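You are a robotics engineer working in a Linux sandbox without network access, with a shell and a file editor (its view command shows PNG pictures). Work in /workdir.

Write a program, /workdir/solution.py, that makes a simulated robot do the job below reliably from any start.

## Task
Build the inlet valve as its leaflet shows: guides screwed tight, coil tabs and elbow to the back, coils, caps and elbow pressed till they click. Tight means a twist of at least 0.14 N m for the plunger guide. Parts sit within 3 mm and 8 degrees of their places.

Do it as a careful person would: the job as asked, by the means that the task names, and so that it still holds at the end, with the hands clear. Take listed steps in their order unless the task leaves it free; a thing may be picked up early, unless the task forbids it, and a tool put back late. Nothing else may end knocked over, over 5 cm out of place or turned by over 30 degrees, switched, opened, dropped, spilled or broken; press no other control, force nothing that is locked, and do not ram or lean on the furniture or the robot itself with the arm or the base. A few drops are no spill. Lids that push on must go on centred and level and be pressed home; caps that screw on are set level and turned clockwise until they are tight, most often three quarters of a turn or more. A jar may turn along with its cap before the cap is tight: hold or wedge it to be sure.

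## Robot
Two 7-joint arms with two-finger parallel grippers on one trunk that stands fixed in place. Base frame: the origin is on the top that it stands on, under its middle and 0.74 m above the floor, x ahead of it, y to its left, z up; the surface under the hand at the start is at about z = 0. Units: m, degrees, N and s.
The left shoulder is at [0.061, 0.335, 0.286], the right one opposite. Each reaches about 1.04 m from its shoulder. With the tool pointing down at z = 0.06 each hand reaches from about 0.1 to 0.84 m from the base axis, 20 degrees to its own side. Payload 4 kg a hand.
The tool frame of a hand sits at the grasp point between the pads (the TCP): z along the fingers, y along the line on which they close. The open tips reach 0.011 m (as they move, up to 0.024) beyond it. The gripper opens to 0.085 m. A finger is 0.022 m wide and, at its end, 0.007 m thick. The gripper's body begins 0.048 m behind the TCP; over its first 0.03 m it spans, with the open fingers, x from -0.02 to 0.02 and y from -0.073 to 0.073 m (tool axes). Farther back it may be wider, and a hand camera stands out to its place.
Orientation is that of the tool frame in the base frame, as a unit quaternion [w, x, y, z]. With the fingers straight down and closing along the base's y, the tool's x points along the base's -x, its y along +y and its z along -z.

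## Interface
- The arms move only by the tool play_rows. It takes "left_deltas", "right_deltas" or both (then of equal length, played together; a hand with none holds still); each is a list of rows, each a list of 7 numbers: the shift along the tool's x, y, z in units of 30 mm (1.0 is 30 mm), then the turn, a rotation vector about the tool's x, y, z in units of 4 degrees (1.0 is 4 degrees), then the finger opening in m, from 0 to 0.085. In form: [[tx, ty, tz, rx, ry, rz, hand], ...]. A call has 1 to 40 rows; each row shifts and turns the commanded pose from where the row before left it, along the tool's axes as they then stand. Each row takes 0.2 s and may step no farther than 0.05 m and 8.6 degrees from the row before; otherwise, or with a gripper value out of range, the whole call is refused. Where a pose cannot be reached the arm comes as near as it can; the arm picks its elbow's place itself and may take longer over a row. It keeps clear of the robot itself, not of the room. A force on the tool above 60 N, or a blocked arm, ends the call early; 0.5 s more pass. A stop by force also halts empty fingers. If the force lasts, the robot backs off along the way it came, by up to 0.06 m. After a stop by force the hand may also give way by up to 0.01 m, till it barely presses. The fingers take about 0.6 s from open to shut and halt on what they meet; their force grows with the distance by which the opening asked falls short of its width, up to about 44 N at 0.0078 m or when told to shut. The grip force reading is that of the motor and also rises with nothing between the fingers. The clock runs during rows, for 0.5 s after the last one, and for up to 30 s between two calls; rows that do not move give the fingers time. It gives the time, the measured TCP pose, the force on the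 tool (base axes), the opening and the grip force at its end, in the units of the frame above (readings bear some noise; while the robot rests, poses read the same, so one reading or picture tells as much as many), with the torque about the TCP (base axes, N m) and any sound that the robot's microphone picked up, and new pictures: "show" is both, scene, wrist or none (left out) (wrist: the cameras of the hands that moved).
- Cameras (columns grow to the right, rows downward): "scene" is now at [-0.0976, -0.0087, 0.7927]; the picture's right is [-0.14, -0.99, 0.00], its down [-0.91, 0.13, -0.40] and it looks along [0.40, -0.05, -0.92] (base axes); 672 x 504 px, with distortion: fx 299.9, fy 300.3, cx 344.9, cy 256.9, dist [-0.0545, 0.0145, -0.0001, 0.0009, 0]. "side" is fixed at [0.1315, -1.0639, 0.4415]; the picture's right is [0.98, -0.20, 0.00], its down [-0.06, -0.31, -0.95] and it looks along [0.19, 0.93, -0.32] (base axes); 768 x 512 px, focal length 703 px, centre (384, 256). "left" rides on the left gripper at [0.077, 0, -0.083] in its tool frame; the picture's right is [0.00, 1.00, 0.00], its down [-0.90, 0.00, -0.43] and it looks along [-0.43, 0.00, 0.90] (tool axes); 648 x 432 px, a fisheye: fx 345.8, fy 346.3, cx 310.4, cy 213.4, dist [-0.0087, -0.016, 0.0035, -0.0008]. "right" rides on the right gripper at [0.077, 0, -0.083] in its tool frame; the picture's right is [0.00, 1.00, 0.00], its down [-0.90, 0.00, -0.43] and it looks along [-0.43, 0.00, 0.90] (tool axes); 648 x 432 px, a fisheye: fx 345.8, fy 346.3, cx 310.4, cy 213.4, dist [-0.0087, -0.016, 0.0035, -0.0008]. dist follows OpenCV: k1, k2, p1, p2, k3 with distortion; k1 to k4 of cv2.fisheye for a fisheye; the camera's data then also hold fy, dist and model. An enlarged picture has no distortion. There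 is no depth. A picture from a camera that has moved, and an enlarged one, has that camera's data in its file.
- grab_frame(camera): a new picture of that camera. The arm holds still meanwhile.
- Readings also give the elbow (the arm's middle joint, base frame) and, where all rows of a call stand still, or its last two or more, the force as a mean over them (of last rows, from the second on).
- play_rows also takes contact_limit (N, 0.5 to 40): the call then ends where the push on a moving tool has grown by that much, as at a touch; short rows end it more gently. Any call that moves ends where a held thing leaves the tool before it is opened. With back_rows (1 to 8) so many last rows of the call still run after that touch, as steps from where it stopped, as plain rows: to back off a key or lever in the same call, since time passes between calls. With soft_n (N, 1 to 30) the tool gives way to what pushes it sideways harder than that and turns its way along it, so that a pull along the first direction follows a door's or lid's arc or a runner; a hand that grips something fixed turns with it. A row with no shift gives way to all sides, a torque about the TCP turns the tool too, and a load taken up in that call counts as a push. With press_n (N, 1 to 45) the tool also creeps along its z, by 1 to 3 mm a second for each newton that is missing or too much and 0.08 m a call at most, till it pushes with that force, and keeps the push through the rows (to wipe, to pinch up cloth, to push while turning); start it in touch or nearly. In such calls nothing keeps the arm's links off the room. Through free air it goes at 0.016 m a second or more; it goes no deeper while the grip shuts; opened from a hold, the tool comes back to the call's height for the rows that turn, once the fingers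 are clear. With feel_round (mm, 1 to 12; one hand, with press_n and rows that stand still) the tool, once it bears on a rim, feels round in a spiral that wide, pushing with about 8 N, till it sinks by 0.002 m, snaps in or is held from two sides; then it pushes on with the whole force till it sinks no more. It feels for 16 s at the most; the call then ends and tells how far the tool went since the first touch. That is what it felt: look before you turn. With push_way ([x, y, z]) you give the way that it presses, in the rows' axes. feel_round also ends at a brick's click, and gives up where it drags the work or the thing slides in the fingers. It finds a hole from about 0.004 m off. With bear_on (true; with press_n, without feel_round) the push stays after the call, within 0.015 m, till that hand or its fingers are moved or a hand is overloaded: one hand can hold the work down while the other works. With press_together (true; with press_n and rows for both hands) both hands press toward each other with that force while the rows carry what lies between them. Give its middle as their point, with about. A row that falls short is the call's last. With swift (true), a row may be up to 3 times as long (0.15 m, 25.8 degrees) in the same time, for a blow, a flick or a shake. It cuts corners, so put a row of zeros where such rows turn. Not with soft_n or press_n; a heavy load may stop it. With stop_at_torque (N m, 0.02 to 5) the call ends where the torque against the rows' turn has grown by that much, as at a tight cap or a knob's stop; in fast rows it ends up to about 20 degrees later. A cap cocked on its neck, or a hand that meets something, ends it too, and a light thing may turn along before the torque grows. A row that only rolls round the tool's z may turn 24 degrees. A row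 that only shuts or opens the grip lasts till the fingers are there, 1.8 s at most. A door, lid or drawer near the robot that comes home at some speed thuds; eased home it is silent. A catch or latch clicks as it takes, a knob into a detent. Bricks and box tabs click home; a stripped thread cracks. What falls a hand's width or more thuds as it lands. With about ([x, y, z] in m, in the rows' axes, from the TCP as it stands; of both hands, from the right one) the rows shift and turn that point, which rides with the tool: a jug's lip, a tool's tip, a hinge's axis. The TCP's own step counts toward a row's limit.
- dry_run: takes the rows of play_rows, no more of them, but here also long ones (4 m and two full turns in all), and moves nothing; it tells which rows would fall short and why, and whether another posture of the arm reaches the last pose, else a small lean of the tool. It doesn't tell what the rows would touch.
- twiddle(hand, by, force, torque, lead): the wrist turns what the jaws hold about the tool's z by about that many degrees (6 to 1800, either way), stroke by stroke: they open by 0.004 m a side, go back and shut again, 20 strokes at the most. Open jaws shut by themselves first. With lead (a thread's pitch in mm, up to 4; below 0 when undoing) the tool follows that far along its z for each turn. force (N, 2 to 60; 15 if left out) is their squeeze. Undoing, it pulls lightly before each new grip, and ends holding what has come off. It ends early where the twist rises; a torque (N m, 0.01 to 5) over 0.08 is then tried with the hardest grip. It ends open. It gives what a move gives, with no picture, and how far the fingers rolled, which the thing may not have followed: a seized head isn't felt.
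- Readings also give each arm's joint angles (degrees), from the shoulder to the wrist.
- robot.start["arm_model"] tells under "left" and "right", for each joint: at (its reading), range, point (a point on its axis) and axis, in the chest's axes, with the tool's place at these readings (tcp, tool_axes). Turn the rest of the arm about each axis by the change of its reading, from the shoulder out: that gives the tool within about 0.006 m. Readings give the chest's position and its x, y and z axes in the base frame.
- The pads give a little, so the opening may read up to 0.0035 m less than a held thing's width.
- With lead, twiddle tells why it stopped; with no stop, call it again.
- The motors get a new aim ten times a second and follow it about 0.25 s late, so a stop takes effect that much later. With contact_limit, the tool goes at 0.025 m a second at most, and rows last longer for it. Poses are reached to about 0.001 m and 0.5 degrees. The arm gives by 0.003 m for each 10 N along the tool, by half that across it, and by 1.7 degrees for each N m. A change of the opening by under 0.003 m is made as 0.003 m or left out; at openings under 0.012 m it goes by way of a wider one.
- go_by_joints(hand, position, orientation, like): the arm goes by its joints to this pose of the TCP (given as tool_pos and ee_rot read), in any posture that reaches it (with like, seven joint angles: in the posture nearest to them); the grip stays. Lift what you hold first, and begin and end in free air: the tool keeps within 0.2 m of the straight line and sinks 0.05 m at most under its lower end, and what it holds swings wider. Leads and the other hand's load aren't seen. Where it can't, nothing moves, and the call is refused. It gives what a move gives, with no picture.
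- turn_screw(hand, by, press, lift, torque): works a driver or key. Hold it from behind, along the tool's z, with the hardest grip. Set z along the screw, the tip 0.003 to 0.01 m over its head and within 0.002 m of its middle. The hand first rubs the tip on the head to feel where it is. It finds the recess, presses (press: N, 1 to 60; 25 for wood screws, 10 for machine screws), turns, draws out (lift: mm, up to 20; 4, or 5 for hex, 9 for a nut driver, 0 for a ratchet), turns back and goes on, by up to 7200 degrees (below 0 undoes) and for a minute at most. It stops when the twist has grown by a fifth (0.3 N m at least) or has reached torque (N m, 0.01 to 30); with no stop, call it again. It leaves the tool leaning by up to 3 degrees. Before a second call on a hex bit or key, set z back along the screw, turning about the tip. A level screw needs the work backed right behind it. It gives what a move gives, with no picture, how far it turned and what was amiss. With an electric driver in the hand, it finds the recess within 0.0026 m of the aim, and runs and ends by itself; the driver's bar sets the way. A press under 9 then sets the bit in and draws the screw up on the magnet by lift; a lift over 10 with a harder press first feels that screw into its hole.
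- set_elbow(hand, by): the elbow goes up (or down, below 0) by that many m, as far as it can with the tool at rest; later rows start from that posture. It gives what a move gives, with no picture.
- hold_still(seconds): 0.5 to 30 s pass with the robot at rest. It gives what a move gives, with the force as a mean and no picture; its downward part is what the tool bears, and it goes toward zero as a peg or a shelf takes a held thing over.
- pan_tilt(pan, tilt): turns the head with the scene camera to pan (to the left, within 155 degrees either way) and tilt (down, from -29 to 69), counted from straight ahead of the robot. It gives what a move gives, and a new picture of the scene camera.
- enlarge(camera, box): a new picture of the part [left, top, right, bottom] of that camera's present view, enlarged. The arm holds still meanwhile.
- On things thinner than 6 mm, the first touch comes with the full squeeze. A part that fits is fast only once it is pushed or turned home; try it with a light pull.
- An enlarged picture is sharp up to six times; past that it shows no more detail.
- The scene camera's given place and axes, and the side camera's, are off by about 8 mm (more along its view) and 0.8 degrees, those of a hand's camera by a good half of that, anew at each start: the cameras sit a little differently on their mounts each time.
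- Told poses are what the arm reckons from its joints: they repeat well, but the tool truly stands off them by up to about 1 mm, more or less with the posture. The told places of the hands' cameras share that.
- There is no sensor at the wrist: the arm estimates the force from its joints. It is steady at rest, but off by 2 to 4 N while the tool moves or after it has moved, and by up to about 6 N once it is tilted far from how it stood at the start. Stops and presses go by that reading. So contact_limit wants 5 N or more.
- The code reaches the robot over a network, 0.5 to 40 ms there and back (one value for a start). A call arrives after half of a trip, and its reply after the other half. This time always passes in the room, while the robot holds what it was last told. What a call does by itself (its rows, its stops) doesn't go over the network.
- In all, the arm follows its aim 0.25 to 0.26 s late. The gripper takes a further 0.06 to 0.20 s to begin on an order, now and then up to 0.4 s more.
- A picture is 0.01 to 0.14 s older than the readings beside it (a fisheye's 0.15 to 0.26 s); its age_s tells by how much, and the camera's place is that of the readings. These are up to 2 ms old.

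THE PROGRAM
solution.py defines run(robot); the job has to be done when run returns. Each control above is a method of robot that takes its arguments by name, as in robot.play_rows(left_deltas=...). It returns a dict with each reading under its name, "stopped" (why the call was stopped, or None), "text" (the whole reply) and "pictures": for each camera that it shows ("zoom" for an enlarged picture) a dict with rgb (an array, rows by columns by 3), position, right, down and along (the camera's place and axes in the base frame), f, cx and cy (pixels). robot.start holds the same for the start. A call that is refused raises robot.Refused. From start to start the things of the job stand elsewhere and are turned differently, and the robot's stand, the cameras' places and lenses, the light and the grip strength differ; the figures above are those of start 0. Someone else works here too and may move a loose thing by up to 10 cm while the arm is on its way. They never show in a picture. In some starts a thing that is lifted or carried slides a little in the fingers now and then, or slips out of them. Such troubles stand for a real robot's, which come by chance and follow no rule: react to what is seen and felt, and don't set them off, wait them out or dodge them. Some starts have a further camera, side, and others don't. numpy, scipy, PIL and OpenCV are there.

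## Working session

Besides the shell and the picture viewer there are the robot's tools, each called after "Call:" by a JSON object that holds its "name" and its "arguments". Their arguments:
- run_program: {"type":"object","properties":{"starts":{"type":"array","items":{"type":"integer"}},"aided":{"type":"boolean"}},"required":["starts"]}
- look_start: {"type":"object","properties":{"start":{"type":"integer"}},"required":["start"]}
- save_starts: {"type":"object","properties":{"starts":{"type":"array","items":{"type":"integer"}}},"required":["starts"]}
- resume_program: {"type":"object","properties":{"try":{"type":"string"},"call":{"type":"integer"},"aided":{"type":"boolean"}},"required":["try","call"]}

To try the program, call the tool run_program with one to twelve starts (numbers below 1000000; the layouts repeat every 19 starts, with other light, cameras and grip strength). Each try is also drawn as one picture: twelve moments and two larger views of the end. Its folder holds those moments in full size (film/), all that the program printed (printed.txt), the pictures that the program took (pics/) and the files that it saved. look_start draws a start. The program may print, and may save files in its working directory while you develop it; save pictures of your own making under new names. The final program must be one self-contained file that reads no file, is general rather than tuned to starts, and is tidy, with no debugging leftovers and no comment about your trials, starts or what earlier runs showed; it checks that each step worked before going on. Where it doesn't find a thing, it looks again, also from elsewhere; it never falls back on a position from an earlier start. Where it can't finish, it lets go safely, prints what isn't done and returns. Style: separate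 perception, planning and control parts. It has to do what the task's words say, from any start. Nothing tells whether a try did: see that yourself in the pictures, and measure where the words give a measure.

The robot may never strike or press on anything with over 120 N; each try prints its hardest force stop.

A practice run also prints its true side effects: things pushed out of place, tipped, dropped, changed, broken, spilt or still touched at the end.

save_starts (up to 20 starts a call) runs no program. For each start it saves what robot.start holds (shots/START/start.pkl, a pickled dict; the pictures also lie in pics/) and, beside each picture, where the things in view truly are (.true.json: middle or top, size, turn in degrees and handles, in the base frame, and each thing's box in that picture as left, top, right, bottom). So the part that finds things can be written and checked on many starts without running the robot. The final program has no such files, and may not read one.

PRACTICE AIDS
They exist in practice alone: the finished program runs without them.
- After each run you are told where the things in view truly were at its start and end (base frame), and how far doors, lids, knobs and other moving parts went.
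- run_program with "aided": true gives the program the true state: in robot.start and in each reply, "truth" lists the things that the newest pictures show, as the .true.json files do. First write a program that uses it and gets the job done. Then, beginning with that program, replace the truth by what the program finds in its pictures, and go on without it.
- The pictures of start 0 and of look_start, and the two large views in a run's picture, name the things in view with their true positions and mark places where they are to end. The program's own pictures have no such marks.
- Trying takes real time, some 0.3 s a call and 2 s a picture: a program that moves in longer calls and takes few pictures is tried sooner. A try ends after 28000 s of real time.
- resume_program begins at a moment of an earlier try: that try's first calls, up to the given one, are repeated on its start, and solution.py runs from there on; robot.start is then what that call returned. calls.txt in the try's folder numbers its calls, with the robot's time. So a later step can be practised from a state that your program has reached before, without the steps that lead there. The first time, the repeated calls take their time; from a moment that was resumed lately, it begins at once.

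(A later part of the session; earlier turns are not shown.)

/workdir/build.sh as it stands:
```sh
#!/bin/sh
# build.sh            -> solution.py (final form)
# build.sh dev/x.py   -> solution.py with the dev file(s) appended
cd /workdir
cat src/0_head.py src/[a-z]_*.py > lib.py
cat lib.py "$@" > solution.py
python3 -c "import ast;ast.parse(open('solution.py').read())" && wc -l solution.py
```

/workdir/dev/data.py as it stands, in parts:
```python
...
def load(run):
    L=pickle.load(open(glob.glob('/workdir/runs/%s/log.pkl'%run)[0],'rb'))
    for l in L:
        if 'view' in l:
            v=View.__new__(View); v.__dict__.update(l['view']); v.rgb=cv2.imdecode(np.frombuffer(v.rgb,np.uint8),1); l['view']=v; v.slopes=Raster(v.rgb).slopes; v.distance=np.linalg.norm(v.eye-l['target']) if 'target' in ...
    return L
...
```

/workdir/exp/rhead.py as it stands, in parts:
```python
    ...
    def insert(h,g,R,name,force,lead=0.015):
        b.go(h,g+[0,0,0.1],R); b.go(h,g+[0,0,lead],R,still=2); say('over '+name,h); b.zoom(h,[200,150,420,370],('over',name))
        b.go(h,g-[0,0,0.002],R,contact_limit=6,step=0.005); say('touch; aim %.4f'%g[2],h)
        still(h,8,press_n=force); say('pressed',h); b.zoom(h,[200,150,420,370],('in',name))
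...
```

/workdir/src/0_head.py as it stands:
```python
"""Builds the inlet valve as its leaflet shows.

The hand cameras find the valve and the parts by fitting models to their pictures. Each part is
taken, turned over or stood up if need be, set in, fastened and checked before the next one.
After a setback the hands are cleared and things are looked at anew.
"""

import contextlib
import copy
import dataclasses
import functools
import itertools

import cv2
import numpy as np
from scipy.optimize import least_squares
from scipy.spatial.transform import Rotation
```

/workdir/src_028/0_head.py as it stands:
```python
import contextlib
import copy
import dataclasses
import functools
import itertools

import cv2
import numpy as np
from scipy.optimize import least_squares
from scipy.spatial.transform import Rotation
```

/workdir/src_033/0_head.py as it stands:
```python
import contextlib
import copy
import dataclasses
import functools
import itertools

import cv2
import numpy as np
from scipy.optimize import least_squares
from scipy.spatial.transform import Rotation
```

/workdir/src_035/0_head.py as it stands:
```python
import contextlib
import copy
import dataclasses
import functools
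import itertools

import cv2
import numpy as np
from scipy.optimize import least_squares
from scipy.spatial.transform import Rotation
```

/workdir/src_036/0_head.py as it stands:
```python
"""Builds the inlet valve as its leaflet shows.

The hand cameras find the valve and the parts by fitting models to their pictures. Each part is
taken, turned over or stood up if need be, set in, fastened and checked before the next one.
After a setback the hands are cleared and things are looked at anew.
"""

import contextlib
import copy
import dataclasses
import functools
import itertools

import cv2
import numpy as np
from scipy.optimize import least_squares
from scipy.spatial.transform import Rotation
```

```bash
cd /workdir && sh build.sh dev/rec.py && cp -r src src_039 && sed -n 236,250p runs/038_start173/log.txt | sed -e 's/  */ /g' | cut -c1-170
```

```text
2700 solution.py
1024.3 83 grip 51.4 -> 51.6 g 0.1 F [ 0.6 -0.4 -0.9] Tz 0.13 dT -0.10
1034.9 85 study v[100, 101] guide@[223.7 307.9 24.9] tilt 106 hd -142 sup 0.61 sh 0.52; diaphragm@[197.2 376.7 20.5] tilt 118 hd 180 sup 0.28 sh 0.17
1034.9 86 plan left final False lean 31/75 open 29.1/29.1 cost 6.2 goal [404.6 368.4 11. ] grip [-20.3 0.2 44.9] TRUE [224. 310. 25.] tilt 106 yaw 91.0
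1046.9 86 grip 29.1 -> 29.3 g 0.0 F [-0.3 -0.9 0.9] Tz -0.19 dT -0.01
1052.1 86 hoverfit v[102] [ 1.2 2.9 -0. ] 0.79 was 0.61
1058.9 86 #571 l play_rows {'contact_limit': 7} [241.1 324.6 40.5] F [ 1.6 -0.7 2.1] Tz -0.09 w 29.3 g 0.1 
1058.9 86 lower [ 0.1 0.1 -0.7 -0. -0. -0. ]
1060.2 86 grip 4.1 -> 13.3 g 36.4 F [ 1.7 -0.7 2.2] Tz -0.08 dT -0.01
1072.6 86 load v[103] [-0.4 -0.2 -0.3] 1 0.65 true-it [-0.5 -0.4 1.5] tilt 0/0
1076.3 86 #583 l play_rows {'contact_limit': 7} [395. 351.1 69.3] F [0.7 2.4 2.9] Tz -0.13 w 13.3 g 36.6 STOP stopped in row 7 (left hand): the arm was blocked (hand on s
1076.3 86 lower [12.8 0.1 -3. -0.3 -0.1 -0.6]
1076.3 86 !!! SETBACK the guide met something on its way down call 583
1081.8 86 DRAW True 70.0 [0. 3.3 1.5]
1102.4 86 #599 l play_rows {'contact_limit': 7} [365.6 308. 59.8] F [ 0.1 -0.1 1.3] Tz 0.05 w 13.3 g 36.5 STOP stopped in row 21 (left hand): the force on the tool change
1102.4 86 lower [ -0.2 1.3 -22.7 -0. 0. -0. ]
```

Call:
{"name": "run_program", "arguments": {"starts": [306,307,309,310,311,312,316,317]}}

```text
start 306: the program ran to its end; ended at 1752 s after 969 calls; force stops 0; side effects: none; picture: runs/039_start306/film.png
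truly, at the start (base frame, m): valve diaphragm middle [0.137, 0.24, 0.008], turned -95.0 degrees; steel plunger middle [0.149, 0.035, 0.015], turned 160.0 degrees; filter screen middle [0.433, 0.241, 0.021], turned -36.0 degrees; valve diaphragm middle [0.367, -0.092, 0.019], turned -50.0 degrees; steel plunger middle [0.29, 0.403, 0.026], turned -8.0 degrees; filter screen middle [0.335, -0.262, 0.021], turned 90.0 degrees; plunger guide middle [0.161, 0.151, 0.014], turned 113.0 degrees; red coil middle [0.276, -0.059, 0.027], turned -166.0 degrees; red dust cap middle [0.237, 0.211, 0.028], turned -80.0 degrees; plunger guide middle [0.107, -0.136, 0.014], turned 22.0 degrees; blue coil middle [0.432, 0.058, 0.027], turned 117.0 degrees; blue dust cap middle [0.286, -0.178, 0.028], turned -42.0 degrees; outlet elbow middle [0.398, 0.141, 0.02], turned -120.0 degrees; valve body middle [0.271, 0.07, 0.034], turned -90.0 degrees; valve job board middle [0.341, 0.07, 0.017], turned -90.0 degrees; valve leaflet middle [0.62, -0.196, 0.133], turned -90.0 degrees
truly, at the end (base frame, m): valve diaphragm middle [0.287, 0.105, 0.059], turned -96.0 degrees; steel plunger middle [0.287, 0.037, 0.073], turned 160.0 degrees; filter screen middle [0.239, 0.104, 0.055], turned -37.0 degrees; valve diaphragm middle [0.287, 0.037, 0.059], turned 76.0 degrees; steel plunger middle [0.287, 0.104, 0.073], turned -22.0 degrees; filter screen middle [0.239, 0.036, 0.055], turned 44.0 degrees; plunger guide middle [0.287, 0.036, 0.078], turned -124.0 degrees; red coil middle [0.295, 0.104, 0.086], turned -91.0 degrees; red dust cap middle [0.239, 0.104, 0.052], turned -80.0 degrees; plunger guide middle [0.287, 0.104, 0.078], turned -101.0 degrees; blue coil middle [0.296,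 0.036, 0.086], turned -91.0 degrees; blue dust cap middle [0.239, 0.036, 0.052], turned -42.0 degrees; outlet elbow middle [0.331, 0.071, 0.052], turned -88.0 degrees
Setback: the diaphragm is not where it was.
The valve is built.

start 307: the program ran to its end; ended at 1715 s after 929 calls; force stops 0; side effects: none; picture: runs/039_start307/film.png
truly, at the start (base frame, m): valve diaphragm middle [0.165, -0.065, 0.008], turned -124.0 degrees; steel plunger middle [0.264, -0.269, 0.026], turned -109.0 degrees; filter screen middle [0.387, 0.05, 0.021], turned -52.0 degrees; valve diaphragm middle [0.346, -0.249, 0.019], turned 145.0 degrees; steel plunger middle [0.394, 0.108, 0.026], turned 83.0 degrees; filter screen middle [0.403, -0.058, 0.021], turned -140.0 degrees; plunger guide middle [0.154, 0.23, 0.014], turned 50.0 degrees; red coil middle [0.282, -0.116, 0.027], turned 171.0 degrees; red dust cap middle [0.13, 0.117, 0.017], turned -56.0 degrees; plunger guide middle [0.114, -0.16, 0.014], turned -139.0 degrees; blue coil middle [0.293, 0.33, 0.027], turned -164.0 degrees; blue dust cap middle [0.352, -0.115, 0.028], turned -96.0 degrees; outlet elbow middle [0.367, 0.279, 0.02], turned -60.0 degrees; valve leaflet middle [0.611, -0.25, 0.133], turned -90.0 degrees; valve job board middle [0.341, 0.02, 0.017], turned -90.0 degrees; valve body middle [0.271, 0.02, 0.034], turned -90.0 degrees
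truly, at the end (base frame, m): valve diaphragm middle [0.287, 0.054, 0.059], turned -124.0 degrees; steel plunger middle [0.287, 0.054, 0.073], turned -109.0 degrees; filter screen middle [0.239, 0.054, 0.055], turned -52.0 degrees; valve diaphragm middle [0.287, -0.014, 0.059], turned 144.0 degrees; steel plunger middle [0.286, -0.015, 0.073], turned 83.0 degrees; filter screen middle [0.238, -0.013, 0.055], turned -141.0 degrees; plunger guide middle [0.287, -0.014, 0.078], turned -107.0 degrees; red coil middle [0.296, 0.054, 0.086], turned -91.0 degrees; red dust cap middle [0.239, 0.055, 0.052], turned -57.0 degrees; plunger guide middle [0.287, 0.054, 0.078], turned -7.0 degrees; blue coil middle [0.295, -0.014, 0.086], turned -90.0 degrees; blue dust cap middle [0.239, -0.013, 0.052], turned -98.0 degrees; outlet elbow middle [0.331, 0.019, 0.052], turned -93.0 degrees
The valve is built.

start 309: the program ran to its end; ended at 2195 s after 1216 calls; force stops 0; side effects: none; picture: runs/039_start309/film.png
truly, at the start (base frame, m): valve diaphragm middle [0.192, -0.206, 0.019], turned 35.0 degrees; steel plunger middle [0.155, -0.209, 0.015], turned 81.0 degrees; filter screen middle [0.399, 0.028, 0.021], turned -121.0 degrees; valve diaphragm middle [0.375, -0.212, 0.019], turned 109.0 degrees; steel plunger middle [0.311, 0.27, 0.026], turned 65.0 degrees; filter screen middle [0.376, -0.31, 0.021], turned -121.0 degrees; plunger guide middle [0.165, 0.014, 0.018], turned -115.0 degrees; red coil middle [0.147, -0.396, 0.016], turned 150.0 degrees; red dust cap middle [0.152, -0.014, 0.017], turned -90.0 degrees; plunger guide middle [0.137, -0.134, 0.014], turned -160.0 degrees; blue coil middle [0.365, 0.203, 0.027], turned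 127.0 degrees; blue dust cap middle [0.346, -0.395, 0.028], turned 136.0 degrees; outlet elbow middle [0.374, 0.138, 0.02], turned -44.0 degrees; valve leaflet middle [0.617, -0.347, 0.133], turned -92.0 degrees; valve job board middle [0.341, -0.08, 0.017], turned -90.0 degrees; valve body middle [0.271, -0.08, 0.034], turned -90.0 degrees
truly, at the end (base frame, m): valve diaphragm middle [0.414, -0.186, 0.059], turned 103.0 degrees; steel plunger middle [0.354, -0.157, 0.073], turned 146.0 degrees; filter screen middle [0.394, -0.229, 0.055], turned -116.0 degrees; valve diaphragm middle [0.354, -0.157, 0.059], turned 175.0 degrees; steel plunger middle [0.414, -0.186, 0.073], turned -66.0 degrees; filter screen middle [0.333, -0.2, 0.055], turned -116.0 degrees; plunger guide middle [0.415, -0.186, 0.078], turned -74.0 degrees; red coil middle [0.357, -0.149, 0.086], turned -25.0 degrees; red dust cap middle [0.333, -0.2, 0.052], turned -86.0 degrees; plunger guide middle [0.353, -0.156, 0.078], turned 106.0 degrees; blue coil middle [0.418, -0.178, 0.086], turned -26.0 degrees; blue dust cap middle [0.394, -0.229, 0.052], turned 141.0 degrees; outlet elbow middle [0.403, -0.132, 0.052], turned -27.0 degrees
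Setback: the left hand was stopped on its way up: stopped in row 3 (left hand): the held thing left the tool; the commanded pose is now the measured one.
Setback: the left arm does not reach its goal.
Setback: the left arm does not reach its goal.
The valve is built.

start 310: the program ran to its end; ended at 1771 s after 974 calls; force stops 0; side effects: none; picture: runs/039_start310/film.png
truly, at the start (base frame, m): valve diaphragm middle [0.185, 0.244, 0.019], turned 172.0 degrees; steel plunger middle [0.149, 0.001, 0.015], turned 28.0 degrees; filter screen middle [0.446, 0.154, 0.021], turned -159.0 degrees; valve diaphragm middle [0.374, -0.093, 0.019], turned 12.0 degrees; steel plunger middle [0.29, 0.111, 0.026], turned -15.0 degrees; filter screen middle [0.389, -0.229, 0.021], turned -121.0 degrees; plunger guide middle [0.159, 0.076, 0.014], turned -53.0 degrees; red coil middle [0.153, -0.12, 0.016], turned 175.0 degrees; red dust cap middle [0.129, 0.185, 0.017], turned -7.0 degrees; plunger guide middle [0.18, -0.264, 0.018], turned -11.0 degrees; blue coil middle [0.375, 0.297, 0.027], turned 103.0 degrees; blue dust cap middle [0.342, -0.273, 0.028], turned -96.0 degrees; outlet elbow middle [0.391, 0.225, 0.02], turned 114.0 degrees; valve leaflet middle [0.621, -0.253, 0.133], turned -90.0 degrees; valve job board middle [0.341, 0.02, 0.017], turned -90.0 degrees; valve body middle [0.271, 0.02, 0.034], turned -90.0 degrees
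truly, at the end (base frame, m): valve diaphragm middle [0.289, 0.052, 0.059], turned -135.0 degrees; steel plunger middle [0.287, -0.015, 0.073], turned 27.0 degrees; filter screen middle [0.239, -0.014, 0.055], turned -160.0 degrees; valve diaphragm middle [0.287, -0.016, 0.059], turned 11.0 degrees; steel plunger middle [0.288, 0.053, 0.073], turned 41.0 degrees; filter screen middle [0.241, 0.053, 0.055], turned -121.0 degrees; plunger guide middle [0.287, -0.015, 0.078], turned 103.0 degrees; red coil middle [0.297, 0.052, 0.086], turned -92.0 degrees; red dust cap middle [0.24, 0.053, 0.052], turned -7.0 degrees; plunger guide middle [0.288, 0.053, 0.078], turned 73.0 degrees; blue coil middle [0.296, -0.016, 0.086], turned -92.0 degrees; blue dust cap middle [0.239, -0.015, 0.052], turned -97.0 degrees; outlet elbow middle [0.332, 0.018, 0.052], turned -91.0 degrees
Setback: the guide is not where it was.
Setback: the guide met something on its way down.
The valve is built.

start 311: the program ran to its end; ended at 2146 s after 1219 calls; force stops 0; side effects: none; picture: runs/039_start311/film.png
truly, at the start (base frame, m): valve diaphragm middle [0.13, -0.019, 0.008], turned -164.0 degrees; steel plunger middle [0.222, -0.263, 0.026], turned -127.0 degrees; filter screen middle [0.407, -0.013, 0.021], turned -130.0 degrees; valve diaphragm middle [0.372, -0.312, 0.019], turned 13.0 degrees; steel plunger middle [0.462, 0.063, 0.026], turned -178.0 degrees; filter screen middle [0.335, -0.221, 0.021], turned -47.0 degrees; plunger guide middle [0.142, 0.199, 0.014], turned -152.0 degrees; red coil middle [0.152, -0.342, 0.016], turned -139.0 degrees; red dust cap middle [0.185, 0.253, 0.028], turned -115.0 degrees; plunger guide middle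 [0.138, -0.16, 0.014], turned -109.0 degrees; blue coil middle [0.386, 0.165, 0.027], turned 41.0 degrees; blue dust cap middle [0.287, -0.396, 0.028], turned 113.0 degrees; outlet elbow middle [0.376, -0.071, 0.02], turned -106.0 degrees; valve leaflet middle [0.621, -0.342, 0.133], turned -91.0 degrees; valve job board middle [0.341, -0.08, 0.017], turned -90.0 degrees; valve body middle [0.271, -0.08, 0.034], turned -90.0 degrees
truly, at the end (base frame, m): valve diaphragm middle [0.287, -0.114, 0.059], turned -166.0 degrees; steel plunger middle [0.287, -0.114, 0.073], turned -126.0 degrees; filter screen middle [0.239, -0.045, 0.055], turned -130.0 degrees; valve diaphragm middle [0.287, -0.045, 0.059], turned -18.0 degrees; steel plunger middle [0.288, -0.045, 0.073], turned -179.0 degrees; filter screen middle [0.239, -0.114, 0.055], turned -47.0 degrees; plunger guide middle [0.287, -0.046, 0.078], turned 165.0 degrees; red coil middle [0.296, -0.046, 0.086], turned -91.0 degrees; red dust cap middle [0.239, -0.046, 0.052], turned -130.0 degrees; plunger guide middle [0.287, -0.114, 0.078], turned 122.0 degrees; blue coil middle [0.295, -0.114, 0.086], turned -90.0 degrees; blue dust cap middle [0.239, -0.114, 0.052], turned 111.0 degrees; outlet elbow middle [0.331, -0.08, 0.052], turned -90.0 degrees
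Setback: the elbow is not where it was.
Setback: the diaphragm did not come up.
Setback: the right arm does not reach its goal.
Setback: the right arm was stopped on its way: stopped (right hand): the held thing left the tool; the commanded pose is now the measured one.
Setback: the red coil has slid too far in the fingers.
Setback: the right arm does not reach its goal.
The valve is built.

start 312: the program ran to its end; ended at 1823 s after 989 calls; force stops 0; side effects: none; picture: runs/039_start312/film.png
truly, at the start (base frame, m): valve diaphragm middle [0.165, 0.018, 0.008], turned 85.0 degrees; steel plunger middle [0.242, 0.151, 0.026], turned -154.0 degrees; filter screen middle [0.379, 0.18, 0.021], turned 97.0 degrees; valve diaphragm middle [0.305, -0.319, 0.019], turned -45.0 degrees; steel plunger middle [0.375, 0.289, 0.026], turned -74.0 degrees; filter screen middle [0.385, -0.225, 0.021], turned 177.0 degrees; plunger guide middle [0.183, 0.133, 0.018], turned 87.0 degrees; red coil middle [0.197, -0.36, 0.027], turned 44.0 degrees; red dust cap middle [0.149, 0.273, 0.017], turned -166.0 degrees; plunger guide middle [0.255, -0.273, 0.025], turned 112.0 degrees; blue coil middle [0.38, -0.048, 0.027], turned -83.0 degrees; blue dust cap middle [0.381, -0.287, 0.028], turned 69.0 degrees; outlet elbow middle [0.358, 0.013, 0.02], turned -105.0 degrees; valve leaflet middle [0.611, -0.3, 0.133], turned -90.0 degrees; valve job board middle [0.341, -0.03, 0.017], turned -90.0 degrees; valve body middle [0.271, -0.03, 0.034], turned -90.0 degrees
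truly, at the end (base frame, m): valve diaphragm middle [0.288, 0.004, 0.059], turned 86.0 degrees; steel plunger middle [0.288, 0.004, 0.073], turned -154.0 degrees; filter screen middle [0.24, 0.004, 0.055], turned 97.0 degrees; valve diaphragm middle [0.287, -0.065, 0.059], turned -45.0 degrees; steel plunger middle [0.287, -0.065, 0.073], turned -73.0 degrees; filter screen middle [0.239, -0.064, 0.055], turned 177.0 degrees; plunger guide middle [0.287, 0.004, 0.078], turned -65.0 degrees; red coil middle [0.296, 0.004, 0.086], turned -90.0 degrees; red dust cap middle [0.239, 0.004, 0.052], turned -163.0 degrees; plunger guide middle [0.287, -0.064, 0.078], turned 83.0 degrees; blue coil middle [0.295, -0.064, 0.086], turned -91.0 degrees; blue dust cap middle [0.239, -0.064, 0.052], turned 70.0 degrees; outlet elbow middle [0.331, -0.03, 0.052], turned -88.0 degrees
The valve is built.

start 316: the program ran to its end; ended at 1787 s after 976 calls; force stops 0; side effects: none; picture: runs/039_start316/film.png
truly, at the start (base frame, m): valve diaphragm middle [0.162, 0.03, 0.008], turned 114.0 degrees; steel plunger middle [0.185, -0.119, 0.026], turned 150.0 degrees; filter screen middle [0.369, 0.045, 0.021], turned 10.0 degrees; valve diaphragm middle [0.363, -0.157, 0.019], turned -68.0 degrees; steel plunger middle [0.356, 0.006, 0.026], turned -131.0 degrees; filter screen middle [0.389, -0.083, 0.021], turned 107.0 degrees; plunger guide middle [0.229, 0.205, 0.025], turned 135.0 degrees; red coil middle [0.288, -0.089, 0.027], turned -85.0 degrees; red dust cap middle [0.14, 0.267, 0.017], turned -27.0 degrees; plunger guide middle [0.108, -0.236, 0.014], turned -69.0 degrees; blue coil middle [0.381, 0.26, 0.027], turned -8.0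 degrees; blue dust cap middle [0.366, -0.217, 0.028], turned -113.0 degrees; outlet elbow middle [0.407, 0.163, 0.02], turned -61.0 degrees; valve leaflet middle [0.617, -0.274, 0.133], turned -89.0 degrees; valve job board middle [0.341, 0.02, 0.017], turned -90.0 degrees; valve body middle [0.271, 0.02, 0.034], turned -90.0 degrees
truly, at the end (base frame, m): valve diaphragm middle [0.287, 0.054, 0.059], turned 120.0 degrees; steel plunger middle [0.286, 0.054, 0.073], turned 149.0 degrees; filter screen middle [0.238, 0.054, 0.055], turned 9.0 degrees; valve diaphragm middle [0.287, -0.015, 0.059], turned -69.0 degrees; steel plunger middle [0.288, -0.015, 0.073], turned -130.0 degrees; filter screen middle [0.239, -0.014, 0.055], turned 106.0 degrees; plunger guide middle [0.287, -0.015, 0.078], turned -87.0 degrees; red coil middle [0.295, 0.054, 0.086], turned -89.0 degrees; red dust cap middle [0.239, 0.053, 0.052], turned -31.0 degrees; plunger guide middle [0.287, 0.053, 0.078], turned 99.0 degrees; blue coil middle [0.295, -0.015, 0.086], turned -90.0 degrees; blue dust cap middle [0.239, -0.015, 0.052], turned -114.0 degrees; outlet elbow middle [0.33, 0.019, 0.052], turned -90.0 degrees
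The valve is built.

start 317: the program ran to its end; ended at 1591 s after 885 calls; force stops 0; side effects: none; picture: runs/039_start317/film.png
truly, at the start (base frame, m): valve diaphragm middle [0.217, 0.212, 0.019], turned -103.0 degrees; steel plunger middle [0.152, 0.087, 0.015], turned 105.0 degrees; filter screen middle [0.366, 0.267, 0.021], turned -23.0 degrees; valve diaphragm middle [0.305, -0.228, 0.019], turned -96.0 degrees; steel plunger middle [0.383, 0.199, 0.026], turned -151.0 degrees; filter screen middle [0.306, -0.32, 0.021], turned -51.0 degrees; plunger guide middle [0.172, 0.334, 0.018], turned -55.0 degrees; red coil middle [0.235, -0.193, 0.027], turned -108.0 degrees; red dust cap middle [0.134, -0.045, 0.017], turned 148.0 degrees; plunger guide middle [0.171, -0.24, 0.018], turned 147.0 degrees; blue coil middle [0.357, 0.35, 0.027], turned 10.0 degrees; blue dust cap middle [0.353, -0.242, 0.028], turned 18.0 degrees; outlet elbow middle [0.427, 0.194, 0.02], turned -97.0 degrees; valve leaflet middle [0.611, -0.25, 0.133], turned -90.0 degrees; valve job board middle [0.341, 0.02, 0.017], turned -90.0 degrees; valve body middle [0.271, 0.02, 0.034], turned -90.0 degrees
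truly, at the end (base frame, m): valve diaphragm middle [0.287, 0.054, 0.059], turned -103.0 degrees; steel plunger middle [0.286, -0.014, 0.073], turned 105.0 degrees; filter screen middle [0.239, 0.054, 0.055], turned -23.0 degrees; valve diaphragm middle [0.287, -0.014, 0.059], turned -96.0 degrees; steel plunger middle [0.287, 0.053, 0.073], turned -151.0 degrees; filter screen middle [0.238, -0.014, 0.055], turned 9.0 degrees; plunger guide middle [0.287, 0.054, 0.078], turned 105.0 degrees; red coil middle [0.295, 0.054, 0.086], turned -90.0 degrees; red dust cap middle [0.239, 0.054, 0.052], turned 147.0 degrees; plunger guide middle [0.287, -0.014, 0.078], turned 153.0 degrees; blue coil middle [0.295, -0.014, 0.086], turned -90.0 degrees; blue dust cap middle [0.239, -0.014, 0.052], turned 18.0 degrees; outlet elbow middle [0.331, 0.019, 0.052], turned -92.0 degrees
The valve is built.
```

```bash
cd /workdir; grep -n "SETBACK\|=== DO\|DRAW" runs/039_start309/log.txt | sed -e 's/  */ /g' | cut -c1-170; echo; grep -n "valve v.*None" runs/039_start309/log.txt | head
```

```text
15: 351.3 51 === DO elbow (outlet) attempt 0 call 204 MB 313
57: 528.3 61 === DO diaphragm (red seat) attempt 0 call 296 MB 314
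77: 599.8 64 === DO diaphragm (blue seat) attempt 0 call 339 MB 314
97: 658.0 67 === DO plunger (red seat) attempt 0 call 377 MB 314
117: 704.5 71 === DO plunger (blue seat) attempt 0 call 412 MB 314
137: 765.5 74 === DO guide (red seat) attempt 0 call 451 MB 314
203:1079.6 85 === DO guide (blue seat) attempt 0 call 599 MB 432
265:1366.9 99 === DO red coil (red seat) attempt 0 call 733 MB 466
317:1573.8 113 === DO blue coil (blue seat) attempt 0 call 852 MB 466
326:1606.6 114 !!! SETBACK the left hand was stopped on its way up: stopped in row 3 (left hand): the held thing left the tool; the commanded pose is now the measured one
328:1612.6 114 === DO blue coil (blue seat) attempt 1 call 878 MB 466
340:1699.3 120 !!! SETBACK the left arm does not reach its goal call 924
341:1713.4 120 !!! SETBACK the left arm does not reach its goal call 931
343:1721.0 121 === DO blue coil (blue seat) attempt 3 call 937 MB 466
346:1732.9 123 !!! SETBACK the valve is not where it was call 944
375:1889.1 153 === DO screen (red inlet) attempt 0 call 1020 MB 466
396:1962.5 158 === DO screen (blue inlet) attempt 0 call 1064 MB 466
416:2007.9 162 === DO red cap (red inlet) attempt 0 call 1097 MB 466
441:2066.8 166 === DO blue cap (blue inlet) attempt 0 call 1138 MB 466
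466:2131.7 171 === DO elbow (outlet) attempt 0 call 1183 MB 466
471:2148.9 174 === DO red coil (red seat) attempt 0 call 1191 MB 466
476:2159.8 177 === DO blue coil (blue seat) attempt 0 call 1197 MB 466
481:2170.4 179 === DO red cap (red inlet) attempt 0 call 1203 MB 466
486:2179.8 181 === DO blue cap (blue inlet) attempt 0 call 1208 MB 466

344:1732.9  122   valve v[172] None None
345:1732.9  123   valve v[173] None None
```

View /workdir/runs/039_start309/film.png

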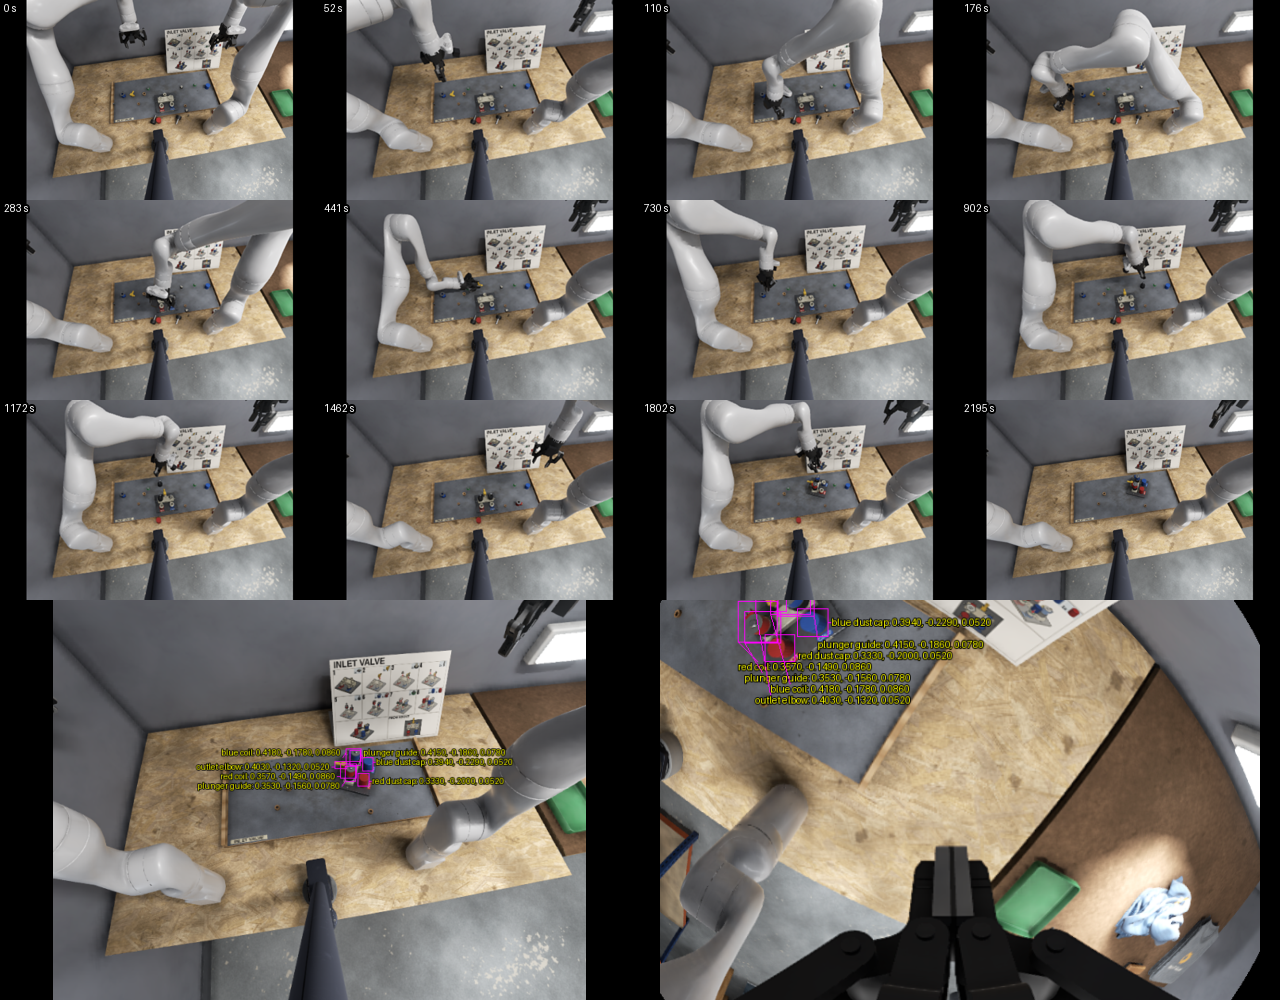

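```bash
cd /workdir && sed -n 326,348p runs/039_start309/log.txt | sed -e 's/  */ /g' | cut -c1-260; sed -n 908,944p runs/039_start309/calls.txt | tr '\n' ';'; echo; grep -n -B3 "does not reach" runs/039_start311/log.txt | sed -e 's/  */ /g' | cut -c1-260; grep -n -B3 "met something" runs/039_start310/log.txt | sed -e 's/  */ /g' | cut -c1-260
```

```text
1606.6 114 !!! SETBACK the left hand was stopped on its way up: stopped in row 3 (left hand): the held thing left the tool; the commanded pose is now the measured one call 872
1611.7 114 grip 48.0 -> 47.7 g 0.2 F [-1. -0.2 -0.2] Tz 0.03 dT -0.06
1612.6 114 === DO blue coil (blue seat) attempt 1 call 878 MB 466
1630.7 115 valve v[165] [-0.7 0.7 0.4 0.1] 0.6
1630.7 115 valve v[166] [-0.8 0.1 0.2 0.1] 0.59
1630.7 117 seated v[165, 166] None 
1661.0 119 stock wanting {}
1668.5 120 study v[169, 170] blue coil@[377.8 217.7 27. ] tilt 0 hd -132 sup 0.72 sh 0.48
1668.5 120 plan left final True lean 0/0 open 48.0/48.0 cost 1.0 goal [ 286.8 -114. 70. ] grip [ 0. 0. 30.9] 
1670.9 120 grip 48.0 -> 47.7 g 0.1 F [-1.4 -2.2 -1.2] Tz 0.01 dT 0.01
1674.0 120 hoverfit v[171] [ 0.2 -0.5 0. ] 0.83 was 0.72
1679.2 120 #913 l play_rows {'contact_limit': 7} [383.7 222.7 42.2] F [ 0.5 -1.4 0.2] Tz -0.01 w 47.7 g 0.0 
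1679.2 120 lower [-0.1 0.6 -0.3 0. -0.1 0.1]
1681.0 120 grip 23.0 -> 31.5 g 43.3 F [-1.1 -0.4 0.3] Tz -0.11 dT 0.10
1699.3 120 !!! SETBACK the left arm does not reach its goal call 924
1713.4 120 !!! SETBACK the left arm does not reach its goal call 931
1720.1 121 grip 48.0 -> 48.3 g 0.2 F [-1.4 -0.6 -1. ] Tz 0.03 dT -0.29
1721.0 121 === DO blue coil (blue seat) attempt 3 call 937 MB 466
1732.9 122 valve v[172] None None
1732.9 123 valve v[173] None None
1732.9 123 !!! SETBACK the valve is not where it was call 944
1779.8 143 valve v[181] [-1.9 -1.3 0.2 -0.1] 0.53
1779.8 143 valve v[182] [-2.4 0. 0.6 -0.2] 0.58
908 1674.0 s play_rows;909 1674.0 s enlarge;910 1675.0 s play_rows;911 1675.9 s play_rows;912 1676.9 s play_rows;913 1679.2 s play_rows;914 1681.0 s play_rows;915 1682.4 s play_rows;916 1683.5 s play_rows;917 1684.5 s play_rows;918 1685.6 s play_rows;919 1688.2 s go_by_joints;920 1690.8 s go_by_joints;921 1693.3 s go_by_joints;922 1695.9 s go_by_joints;923 1698.4 s go_by_joints;924 1699.3 s play_rows;925 1700.2 s play_rows;926 1702.8 s go_by_joints;927 1705.2 s go_by_joints;928 1707.7 s go_by_joints;929 1710.1 s go_by_joints;930 1712.5 s go_by_joints;931 1713.4 s play_rows;932 1714.3 s play_rows;933 1715.3 s play_rows;934 1716.2 s play_rows;935 1718.0 s play_rows;936 1720.1 s play_rows;937 1721.0 s play_rows;938 1722.9 s go_by_joints;939 1722.9 s enlarge;940 1725.6 s go_by_joints;941 1728.0 s go_by_joints;942 1730.5 s go_by_joints;943 1732.9 s go_by_joints;944 1733.0 s enlarge;
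279-1234.6 72 plan right final False lean 40/50 open 48.0/48.0 cost 9.7 goal [ 454.7 -269.7 26.7] grip [10.1 -0. 37.4] 
280-1246.4 72 grip 48.0 -> 47.7 g 0.1 F [-1.1 1.1 0.8] Tz -0.15 dT -0.01
281-1249.0 72 !!! SETBACK go_by_joints was refused: it found no way there; nothing moved call 675
282:1254.8 72 !!! SETBACK the right arm does not reach its goal call 677
--
316-1390.2 93 grip 23.0 -> 30.4 g 30.5 F [-0.4 -2. 1. ] Tz -0.07 dT 0.01
317-1397.1 93 HOPERR right [ -1. -0. -1. 0. -11. -1. 11.] [ 68. 31. -0. 120. -13. -3. -3.]
318-1401.2 93 #768 r play_rows {} [279.2 172.7 64.4] F [0.4 1.9 1. ] Tz -0.29 w 22.3 g 0.1 STOP stopped in row 2 (right hand): the held thing left the tool; the comma 
319:1401.2 93 !!! SETBACK the right arm does not reach its goal call 768
148- 594.8 53 load v[73] [0.7 1.1 0.6] 1 0.66 
149- 599.0 53 #351 r play_rows {'contact_limit': 7} [ 423.5 -146.7 71. ] F [ 3.3 -1. 0.1] Tz -0.17 w 13.3 g 43.5 STOP stopped in row 4 (right hand): the force on the tool changed by as muc 
150- 599.0 53 lower [16.8 0.3 -4.1 0.1 -0.7 0.4]
151: 599.0 53 !!! SETBACK the guide met something on its way down call 351
```

```bash
cd /workdir && python3 - <<'E'
import pickle,sys; sys.path.insert(0,'.')
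import numpy as np
np.set_printoptions(precision=4,suppress=True,linewidth=170)
for s in pickle.load(open('runs/039_start309/states.pkl','rb')):
    r=s['readings']
    print(s['n'],s['m'][:40],'pos',r['left_tool_pos'],'rot',r['left_ee_rot'],'F',r['left_ft_force'],'T',r['left_wrist_torque'],'w',r['left_width'],r['left_grasp_force'],'J',r['left_joint angles'],'goal',s['goal'][1][:3,3], r.get('stopped'))
E
sed -n 346,374p runs/039_start309/log.txt | sed -e 's/  */ /g' | cut -c1-150; cat src/f_planning.py | sed -n 1,200p
```

```text
872 the left hand was stopped on its way up: pos [0.3716, 0.2084, 0.1071] rot [-0.001, 0.832, 0.555, -0.001] F [-1.3, -1.0, -0.6] T [0.25, -0.03, -0.07] w 0.0228 0.2 J [23.2, 21.9, 2.7, 123.7, -1.8, 34.5, -86.7] goal [ 0.2875 -0.1144  0.1462] stopped in row 3 (left hand): the held thing left the tool; the commanded pose is now the measured one
924 the left arm does not reach its goal pos [0.2873, -0.116, 0.1587] rot [0.004, -0.004, 1.0, -0.003] F [-2.9, 2.5, 21.0] T [0.29, -0.1, -0.09] w 0.0321 44.0 J [60.5, 33.7, -3.9, 88.8, 2.8, 57.1, 114.3] goal [ 0.2869 -0.114   0.1462] None
931 the left arm does not reach its goal pos [0.4266, -0.1857, 0.1077] rot [0.007, 1.0, 0.006, 0.005] F [-17.9, -4.7, 26.7] T [0.44, 0.38, 0.06] w 0.03 38.4 J [54.7, 53.2, 0.6, 59.4, -0.5, 66.4, -54.9] goal [ 0.423  -0.1804  0.101 ] None
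944 the valve is not where it was pos [0.2739, -0.1011, 0.2008] rot [0.186, -0.001, 0.983, 0.001] F [-2.6, -1.9, 0.0] T [0.35, -0.17, 0.07] w 0.0483 0.0 J [76.8, 25.8, 0.3, 98.1, 25.9, 54.0, 88.2] goal [ 0.274  -0.1005  0.2008] None
1732.9 123 !!! SETBACK the valve is not where it was call 944
1779.8 143 valve v[181] [-1.9 -1.3 0.2 -0.1] 0.53
1779.8 143 valve v[182] [-2.4 0. 0.6 -0.2] 0.58
1779.8 144 seated v[181, 182] blue coil@[ 406.9 -183.6 88. ] tilt 1 hd 161 sup 0.64 sh 0.61 
1779.8 144 misfit [0.2 1.4] [ 0.6 96.1]
1799.1 145 valve v[183] [ 0.2 0.6 -0.6 0. ] 0.5
1799.1 146 valve v[184] [ 0.3 0.8 -0.5 -0.1] 0.55
1799.1 147 seated v[183, 184] blue coil@[ 406.7 -183.1 87.1] tilt 0 hd 161 sup 0.66 sh 0.66 
1799.1 147 misfit [0.2 1.1] [ 0.2 96.1]
1802.5 147 grip 44.0 -> 44.4 g 0.0 F [-2.6 -0.8 2.2] Tz 0.15 dT -0.01
1806.9 147 valve v[185] [ 0.5 -0.5 0.6 0.2] 0.6
1812.8 148 #982 l play_rows {'contact_limit': 7} [ 414.7 -186. 109.9] F [-2.7 -0.8 2.6] Tz 0.06 w 44.4 g 0.0 
1812.8 148 lower [-0.1 0.5 0.5 -0.2 0. 0.2]
1814.0 148 grip 27.0 -> 31.5 g 25.2 F [-2.7 -0.4 2.9] Tz 0.03 dT 0.03
1822.4 148 grip 44.0 -> 44.1 g 0.0 F [-1.4 -0.6 0.2] Tz -0.08 dT 0.00
1843.9 148 valve v[186] [-1.1 -0.1 -0.1 -0.1] 0.52
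1843.9 149 valve v[187] [-0.4 0.3 -0.3 -0.3] 0.52
1843.9 150 seated v[186, 187] blue coil@[ 418.4 -179. 87.5] tilt 1 hd 65 sup 0.68 sh 0.67 
1843.9 150 misfit [0.6 1. ] [0.6 0.3]
1847.5 150 grip 18.0 -> 18.0 g 0.2 F [-0.6 -1.9 0.1] Tz -0.08 dT 0.00
1857.7 151 valve v[188] [ 0.3 -1.3 0.3 0.1] 0.62
1863.4 151 #1006 l play_rows {'contact_limit': 7} [ 416.4 -187. 127.9] F [-3. -1.2 4.5] Tz 0.03 w 18.0 g 0.1 
1863.4 151 lower [ 0.6 -0.6 -2.3 0. 0.2 0. ]
1865.5 151 #1007 l play_rows {'press_n': 18} [ 416.3 -187.2 127.6] F [-4. 1.1 17.3] Tz 0.02 w 18.0 g 0.7 
1867.7 151 #1008 l play_rows {'press_n': 30} [ 416.2 -187. 126.4] F [-8.1 6.7 29.6] Tz 0.07 w 18.9 g 4.3 HEARD snap 
1889.1 151 valve v[189] [-0.5 0.7 -0.4 0. ] 0.56
1889.1 152 valve v[190] [-0.3 1.3 -0.7 -0.1] 0.59
1889.1 153 seated v[189, 190] blue coil@[ 418.2 -179.1 86.3] tilt 0 hd 65 sup 0.64 sh 0.64 
1889.1 153 misfit [0.1 0. ] [0.3 0.1]


class Dice:
    """Small random costs, so that a choice that has failed is not simply made again."""

    def __init__(self):
        self.random = np.random.default_rng(0)
        self.unrest = 0.0

    def __call__(self, count):
        return self.unrest * self.random.random(count)


@functools.lru_cache(maxsize=None)
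def bare_hand(opening_mm):
    return Cloud(hand_shape(opening_mm)[1])


def hand_cloud(opening, load=None):
    """Points all over the hand, and over the part that it carries (a Thing in the tool frame)."""
    if load is None:
        return bare_hand(round(opening / MM))
    return Cloud(np.vstack([hand_shape(round(opening / MM))[1], carry(load.pose, load.kind.model.skin(3 * MM)[0])]))


def lean(poses):
    """How far the tool points away from straight down."""
    return angle_between(poses[..., :3, 2], -UP)


def camera_place(tool):
    return (tool @ CAMERA_ON_TOOL)[..., :3, 3]


def share_hidden(blinds, target, size, eye):
    around = target + size * np.vstack([np.eye(3), -np.eye(3)[:2], np.zeros(3)]) / 2
    return np.mean(np.any([np.zeros(len(around))] + [
        model.hides(carry(inverse(pose), around), carry(inverse(pose), eye)) for model, pose in blinds], axis=0))


def vantage(arm, bench, target, distance, slant, seen_from, dice, size=20 * MM):
    """A tool pose from which the hand camera sees the target beside the fingers, and its cost.

    slant is the wanted angle between the line of sight and the vertical; seen_from lists the
    places of earlier views, which the new one should differ from.
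    """
    spot = carry(CAMERA_ON_TOOL, distance * turn("x", 12)[:3, 2])
    own_slant = angle_between(spot - CAMERA_ON_TOOL[:3, 3], UP)
    headings, slants = (grid.ravel() for grid in np.meshgrid(range(0, 360, 15), slant + np.arange(-24, 25, 12)))
    poses = shifts(target) @ turns("z", headings) @ turns("y", own_slant - slants) @ TOOL_DOWN @ shifts(-spot)
    eyes = camera_place(poses)
    cost = arm.kinematics.strain(poses, 0) + np.abs(slants - slant) / 20 + 2 * ramp(poses[:, 0, 3], 0.14, 0.04)
    cost += angle_between(poses[:, :3, 0], arm.pose[:3, 0]) / 200 + dice(len(poses))
    for eye in seen_from:
        cost += 3 * ramp(angle_between(eyes - target, eye - target), 40, 0)
    cost[arm.cloud.clearance(poses, bench.obstacles(arm.side)) < 12 * MM] = np.inf
    tried, blinds = np.argsort(cost)[:16], bench.blinds(target, size)
    cost = cost[tried] + [3 * share_hidden(blinds, target, size, eye) for eye in eyes[tried]]
    return poses[tried[cost.argmin()]], cost.min()


def keeps_clear(cloud, poses, obstacles, room=12 * MM):
    """Whether the hand keeps this room to each obstacle, or about as much as it has at the ends of the poses."""
    return all(gaps.min() >= min(room, gaps[0] - 1.5 * MM, gaps[-1] - 1.5 * MM)
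               for gaps in (cloud.clearance(poses, [obstacle]) for obstacle in obstacles))


def routes(arm, bench, goals, floor, roundabout, leeway):
    """Free ways, as lists of postures, to a pose that is clear of a floor and leads on down through the goals.

    leeway is how far the hand may cut into the margin round the robot's own body.
    """
    kinematics, cloud, first = arm.kinematics, arm.cloud, arm.angles

    def cleared(poses):
        return shifts(np.maximum(floor - cloud.lowest(poses), 0)[..., None] * UP) @ poses

    def stops(last):
        yield [last]
        if not roundabout:
            return
        middle = (first + last) / 2
        for x, y in ((0.32, 0.05), (0.3, -0.1), (0.38, 0.2), (0.42, -0.15)):
            upright = kinematics.postures(cleared(shift(x, y * OUTWARD[arm.side]) @ TOOL_DOWN))[0]
            yield [np.array([*upright[:6], middle[6]]), last]
        yield [np.array([middle[0] / 2, -20, 0, 120, *middle[4:]]), last]

    for chain in itertools.chain(*zip(*map(stops, kinematics.postures_after(first, cleared(goals[0]), *goals)))):
        way = [first]
        for stop in chain:
            way += kinematics.way(way[-1], stop, cleared)
        angles = np.vstack([np.linspace(a, b, 2 + int(np.abs(b - a).max() / 2)) for a, b in zip(way, way[1:])])
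        poses = kinematics.pose(angles)
        if (cloud.clearance(poses, [thing.body for thing in bench.things]).min() > 12 * MM
                and keeps_clear(cloud, poses, bench.fixtures)
                and keeps_clear(cloud, poses, [(ROBOT[arm.side], np.eye(4))], -leeway)):
            yield way[1:]


def stepped(poses, stride, swing):
    """The poses after the first, with enough more between them to keep each step small."""
    result = []
    for a, b in zip(poses, poses[1:]):
        distance, angle = apart(a, b)
        count = max(1, int(np.ceil(max(distance / stride, angle / swing))))
        result += [between(a, b, (i + 1) / count) for i in range(count)]
    return result
```

```bash
cd /workdir && cat > solution.py <<'E'
def run(robot):
    R = robot.start
    print({k: R[k] for k in ('left_tool_pos', 'left_ee_rot', 'left_ft_force', 'left_width', 'left_grasp_force')})
    r = robot.grab_frame(camera='left')
    print([(t['name'], t['centre'], t['tilt'], t['yaw']) for t in r['truth'] if 'coil' in t['name'] or 'body' in t['name']])
    robot.enlarge(camera='left', box=[170, 100, 450, 380])
E
```

```text
(no output)
```

Call:
{"name": "resume_program", "arguments": {"try": "039_start309", "call": 923, "aided": true}}

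```text
start 309: the program ran to its end; ended at 1698 s after 2 calls; force stops 0; side effects: valve coil is still touched; picture: runs/040_start309/film.png
truly, at the start (base frame, m): valve diaphragm middle [0.192, -0.206, 0.019], turned 35.0 degrees; steel plunger middle [0.155, -0.209, 0.015], turned 81.0 degrees; filter screen middle [0.399, 0.028, 0.021], turned -121.0 degrees; valve diaphragm middle [0.375, -0.212, 0.019], turned 109.0 degrees; steel plunger middle [0.311, 0.27, 0.026], turned 65.0 degrees; filter screen middle [0.376, -0.31, 0.021], turned -121.0 degrees; plunger guide middle [0.165, 0.014, 0.018], turned -115.0 degrees; red coil middle [0.147, -0.396, 0.016], turned 150.0 degrees; red dust cap middle [0.152, -0.014, 0.017], turned -90.0 degrees; plunger guide middle [0.137, -0.134, 0.014], turned -160.0 degrees; blue coil middle [0.365, 0.203, 0.027], turned 127.0 degrees; blue dust cap middle [0.346, -0.395, 0.028], turned 136.0 degrees; outlet elbow middle [0.374, 0.138, 0.02], turned -44.0 degrees; valve leaflet middle [0.617, -0.347, 0.133], turned -92.0 degrees; valve job board middle [0.341, -0.08, 0.017], turned -90.0 degrees; valve body middle [0.271, -0.08, 0.034], turned -90.0 degrees
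truly, at the end (base frame, m): valve diaphragm middle [0.287, -0.114, 0.059], turned 37.0 degrees; steel plunger middle [0.287, -0.046, 0.073], turned 81.0 degrees; filter screen middle [0.399, 0.028, 0.021], turned -121.0 degrees; valve diaphragm middle [0.287, -0.046, 0.059], turned 110.0 degrees; steel plunger middle [0.286, -0.115, 0.073], turned -159.0 degrees; filter screen middle [0.376, -0.31, 0.021], turned -121.0 degrees; plunger guide middle [0.287, -0.114, 0.078], turned -150.0 degrees; red coil middle [0.295, -0.046, 0.086], turned -89.0 degrees; red dust cap middle [0.152, -0.014, 0.017], turned -90.0 degrees; plunger guide middle [0.287, -0.046, 0.078], turned 42.0 degrees; blue coil middle [0.292, -0.114, 0.129], turned -93.0 degrees; blue dust cap middle [0.346, -0.395, 0.028], turned 136.0 degrees; outlet elbow middle [0.33, -0.08, 0.052], turned -91.0 degrees; valve body middle [0.271, -0.08, 0.034], turned -90.0 degrees; valve job board middle [0.341, -0.08, 0.017], turned -90.0 degrees; valve leaflet middle [0.617, -0.347, 0.133], turned -92.0 degrees
{'left_tool_pos': [0.2875, -0.1143, 0.1661], 'left_ee_rot': [-0.001, -0.008, 1.0, 0.001], 'left_ft_force': [-0.2, -1.4, -0.7], 'left_width': 0.0321, 'left_grasp_force': 43.9}
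[('red coil', [0.295, -0.046, 0.086], 0, -89.0), ('blue coil', [0.292, -0.114, 0.129], 9, -93.0), ('valve body', [0.271, -0.08, 0.034], 0, -90.0)]
```

```bash
cd /workdir; sh build.sh; ls runs/040_start309/pics | tail -4; cp $(ls runs/040_start309/pics/*zoom*.png | tail -1) pics/a.png
```

```text
2620 solution.py
988_left.json
988_left.png
989_zoom.json
989_zoom.png
```

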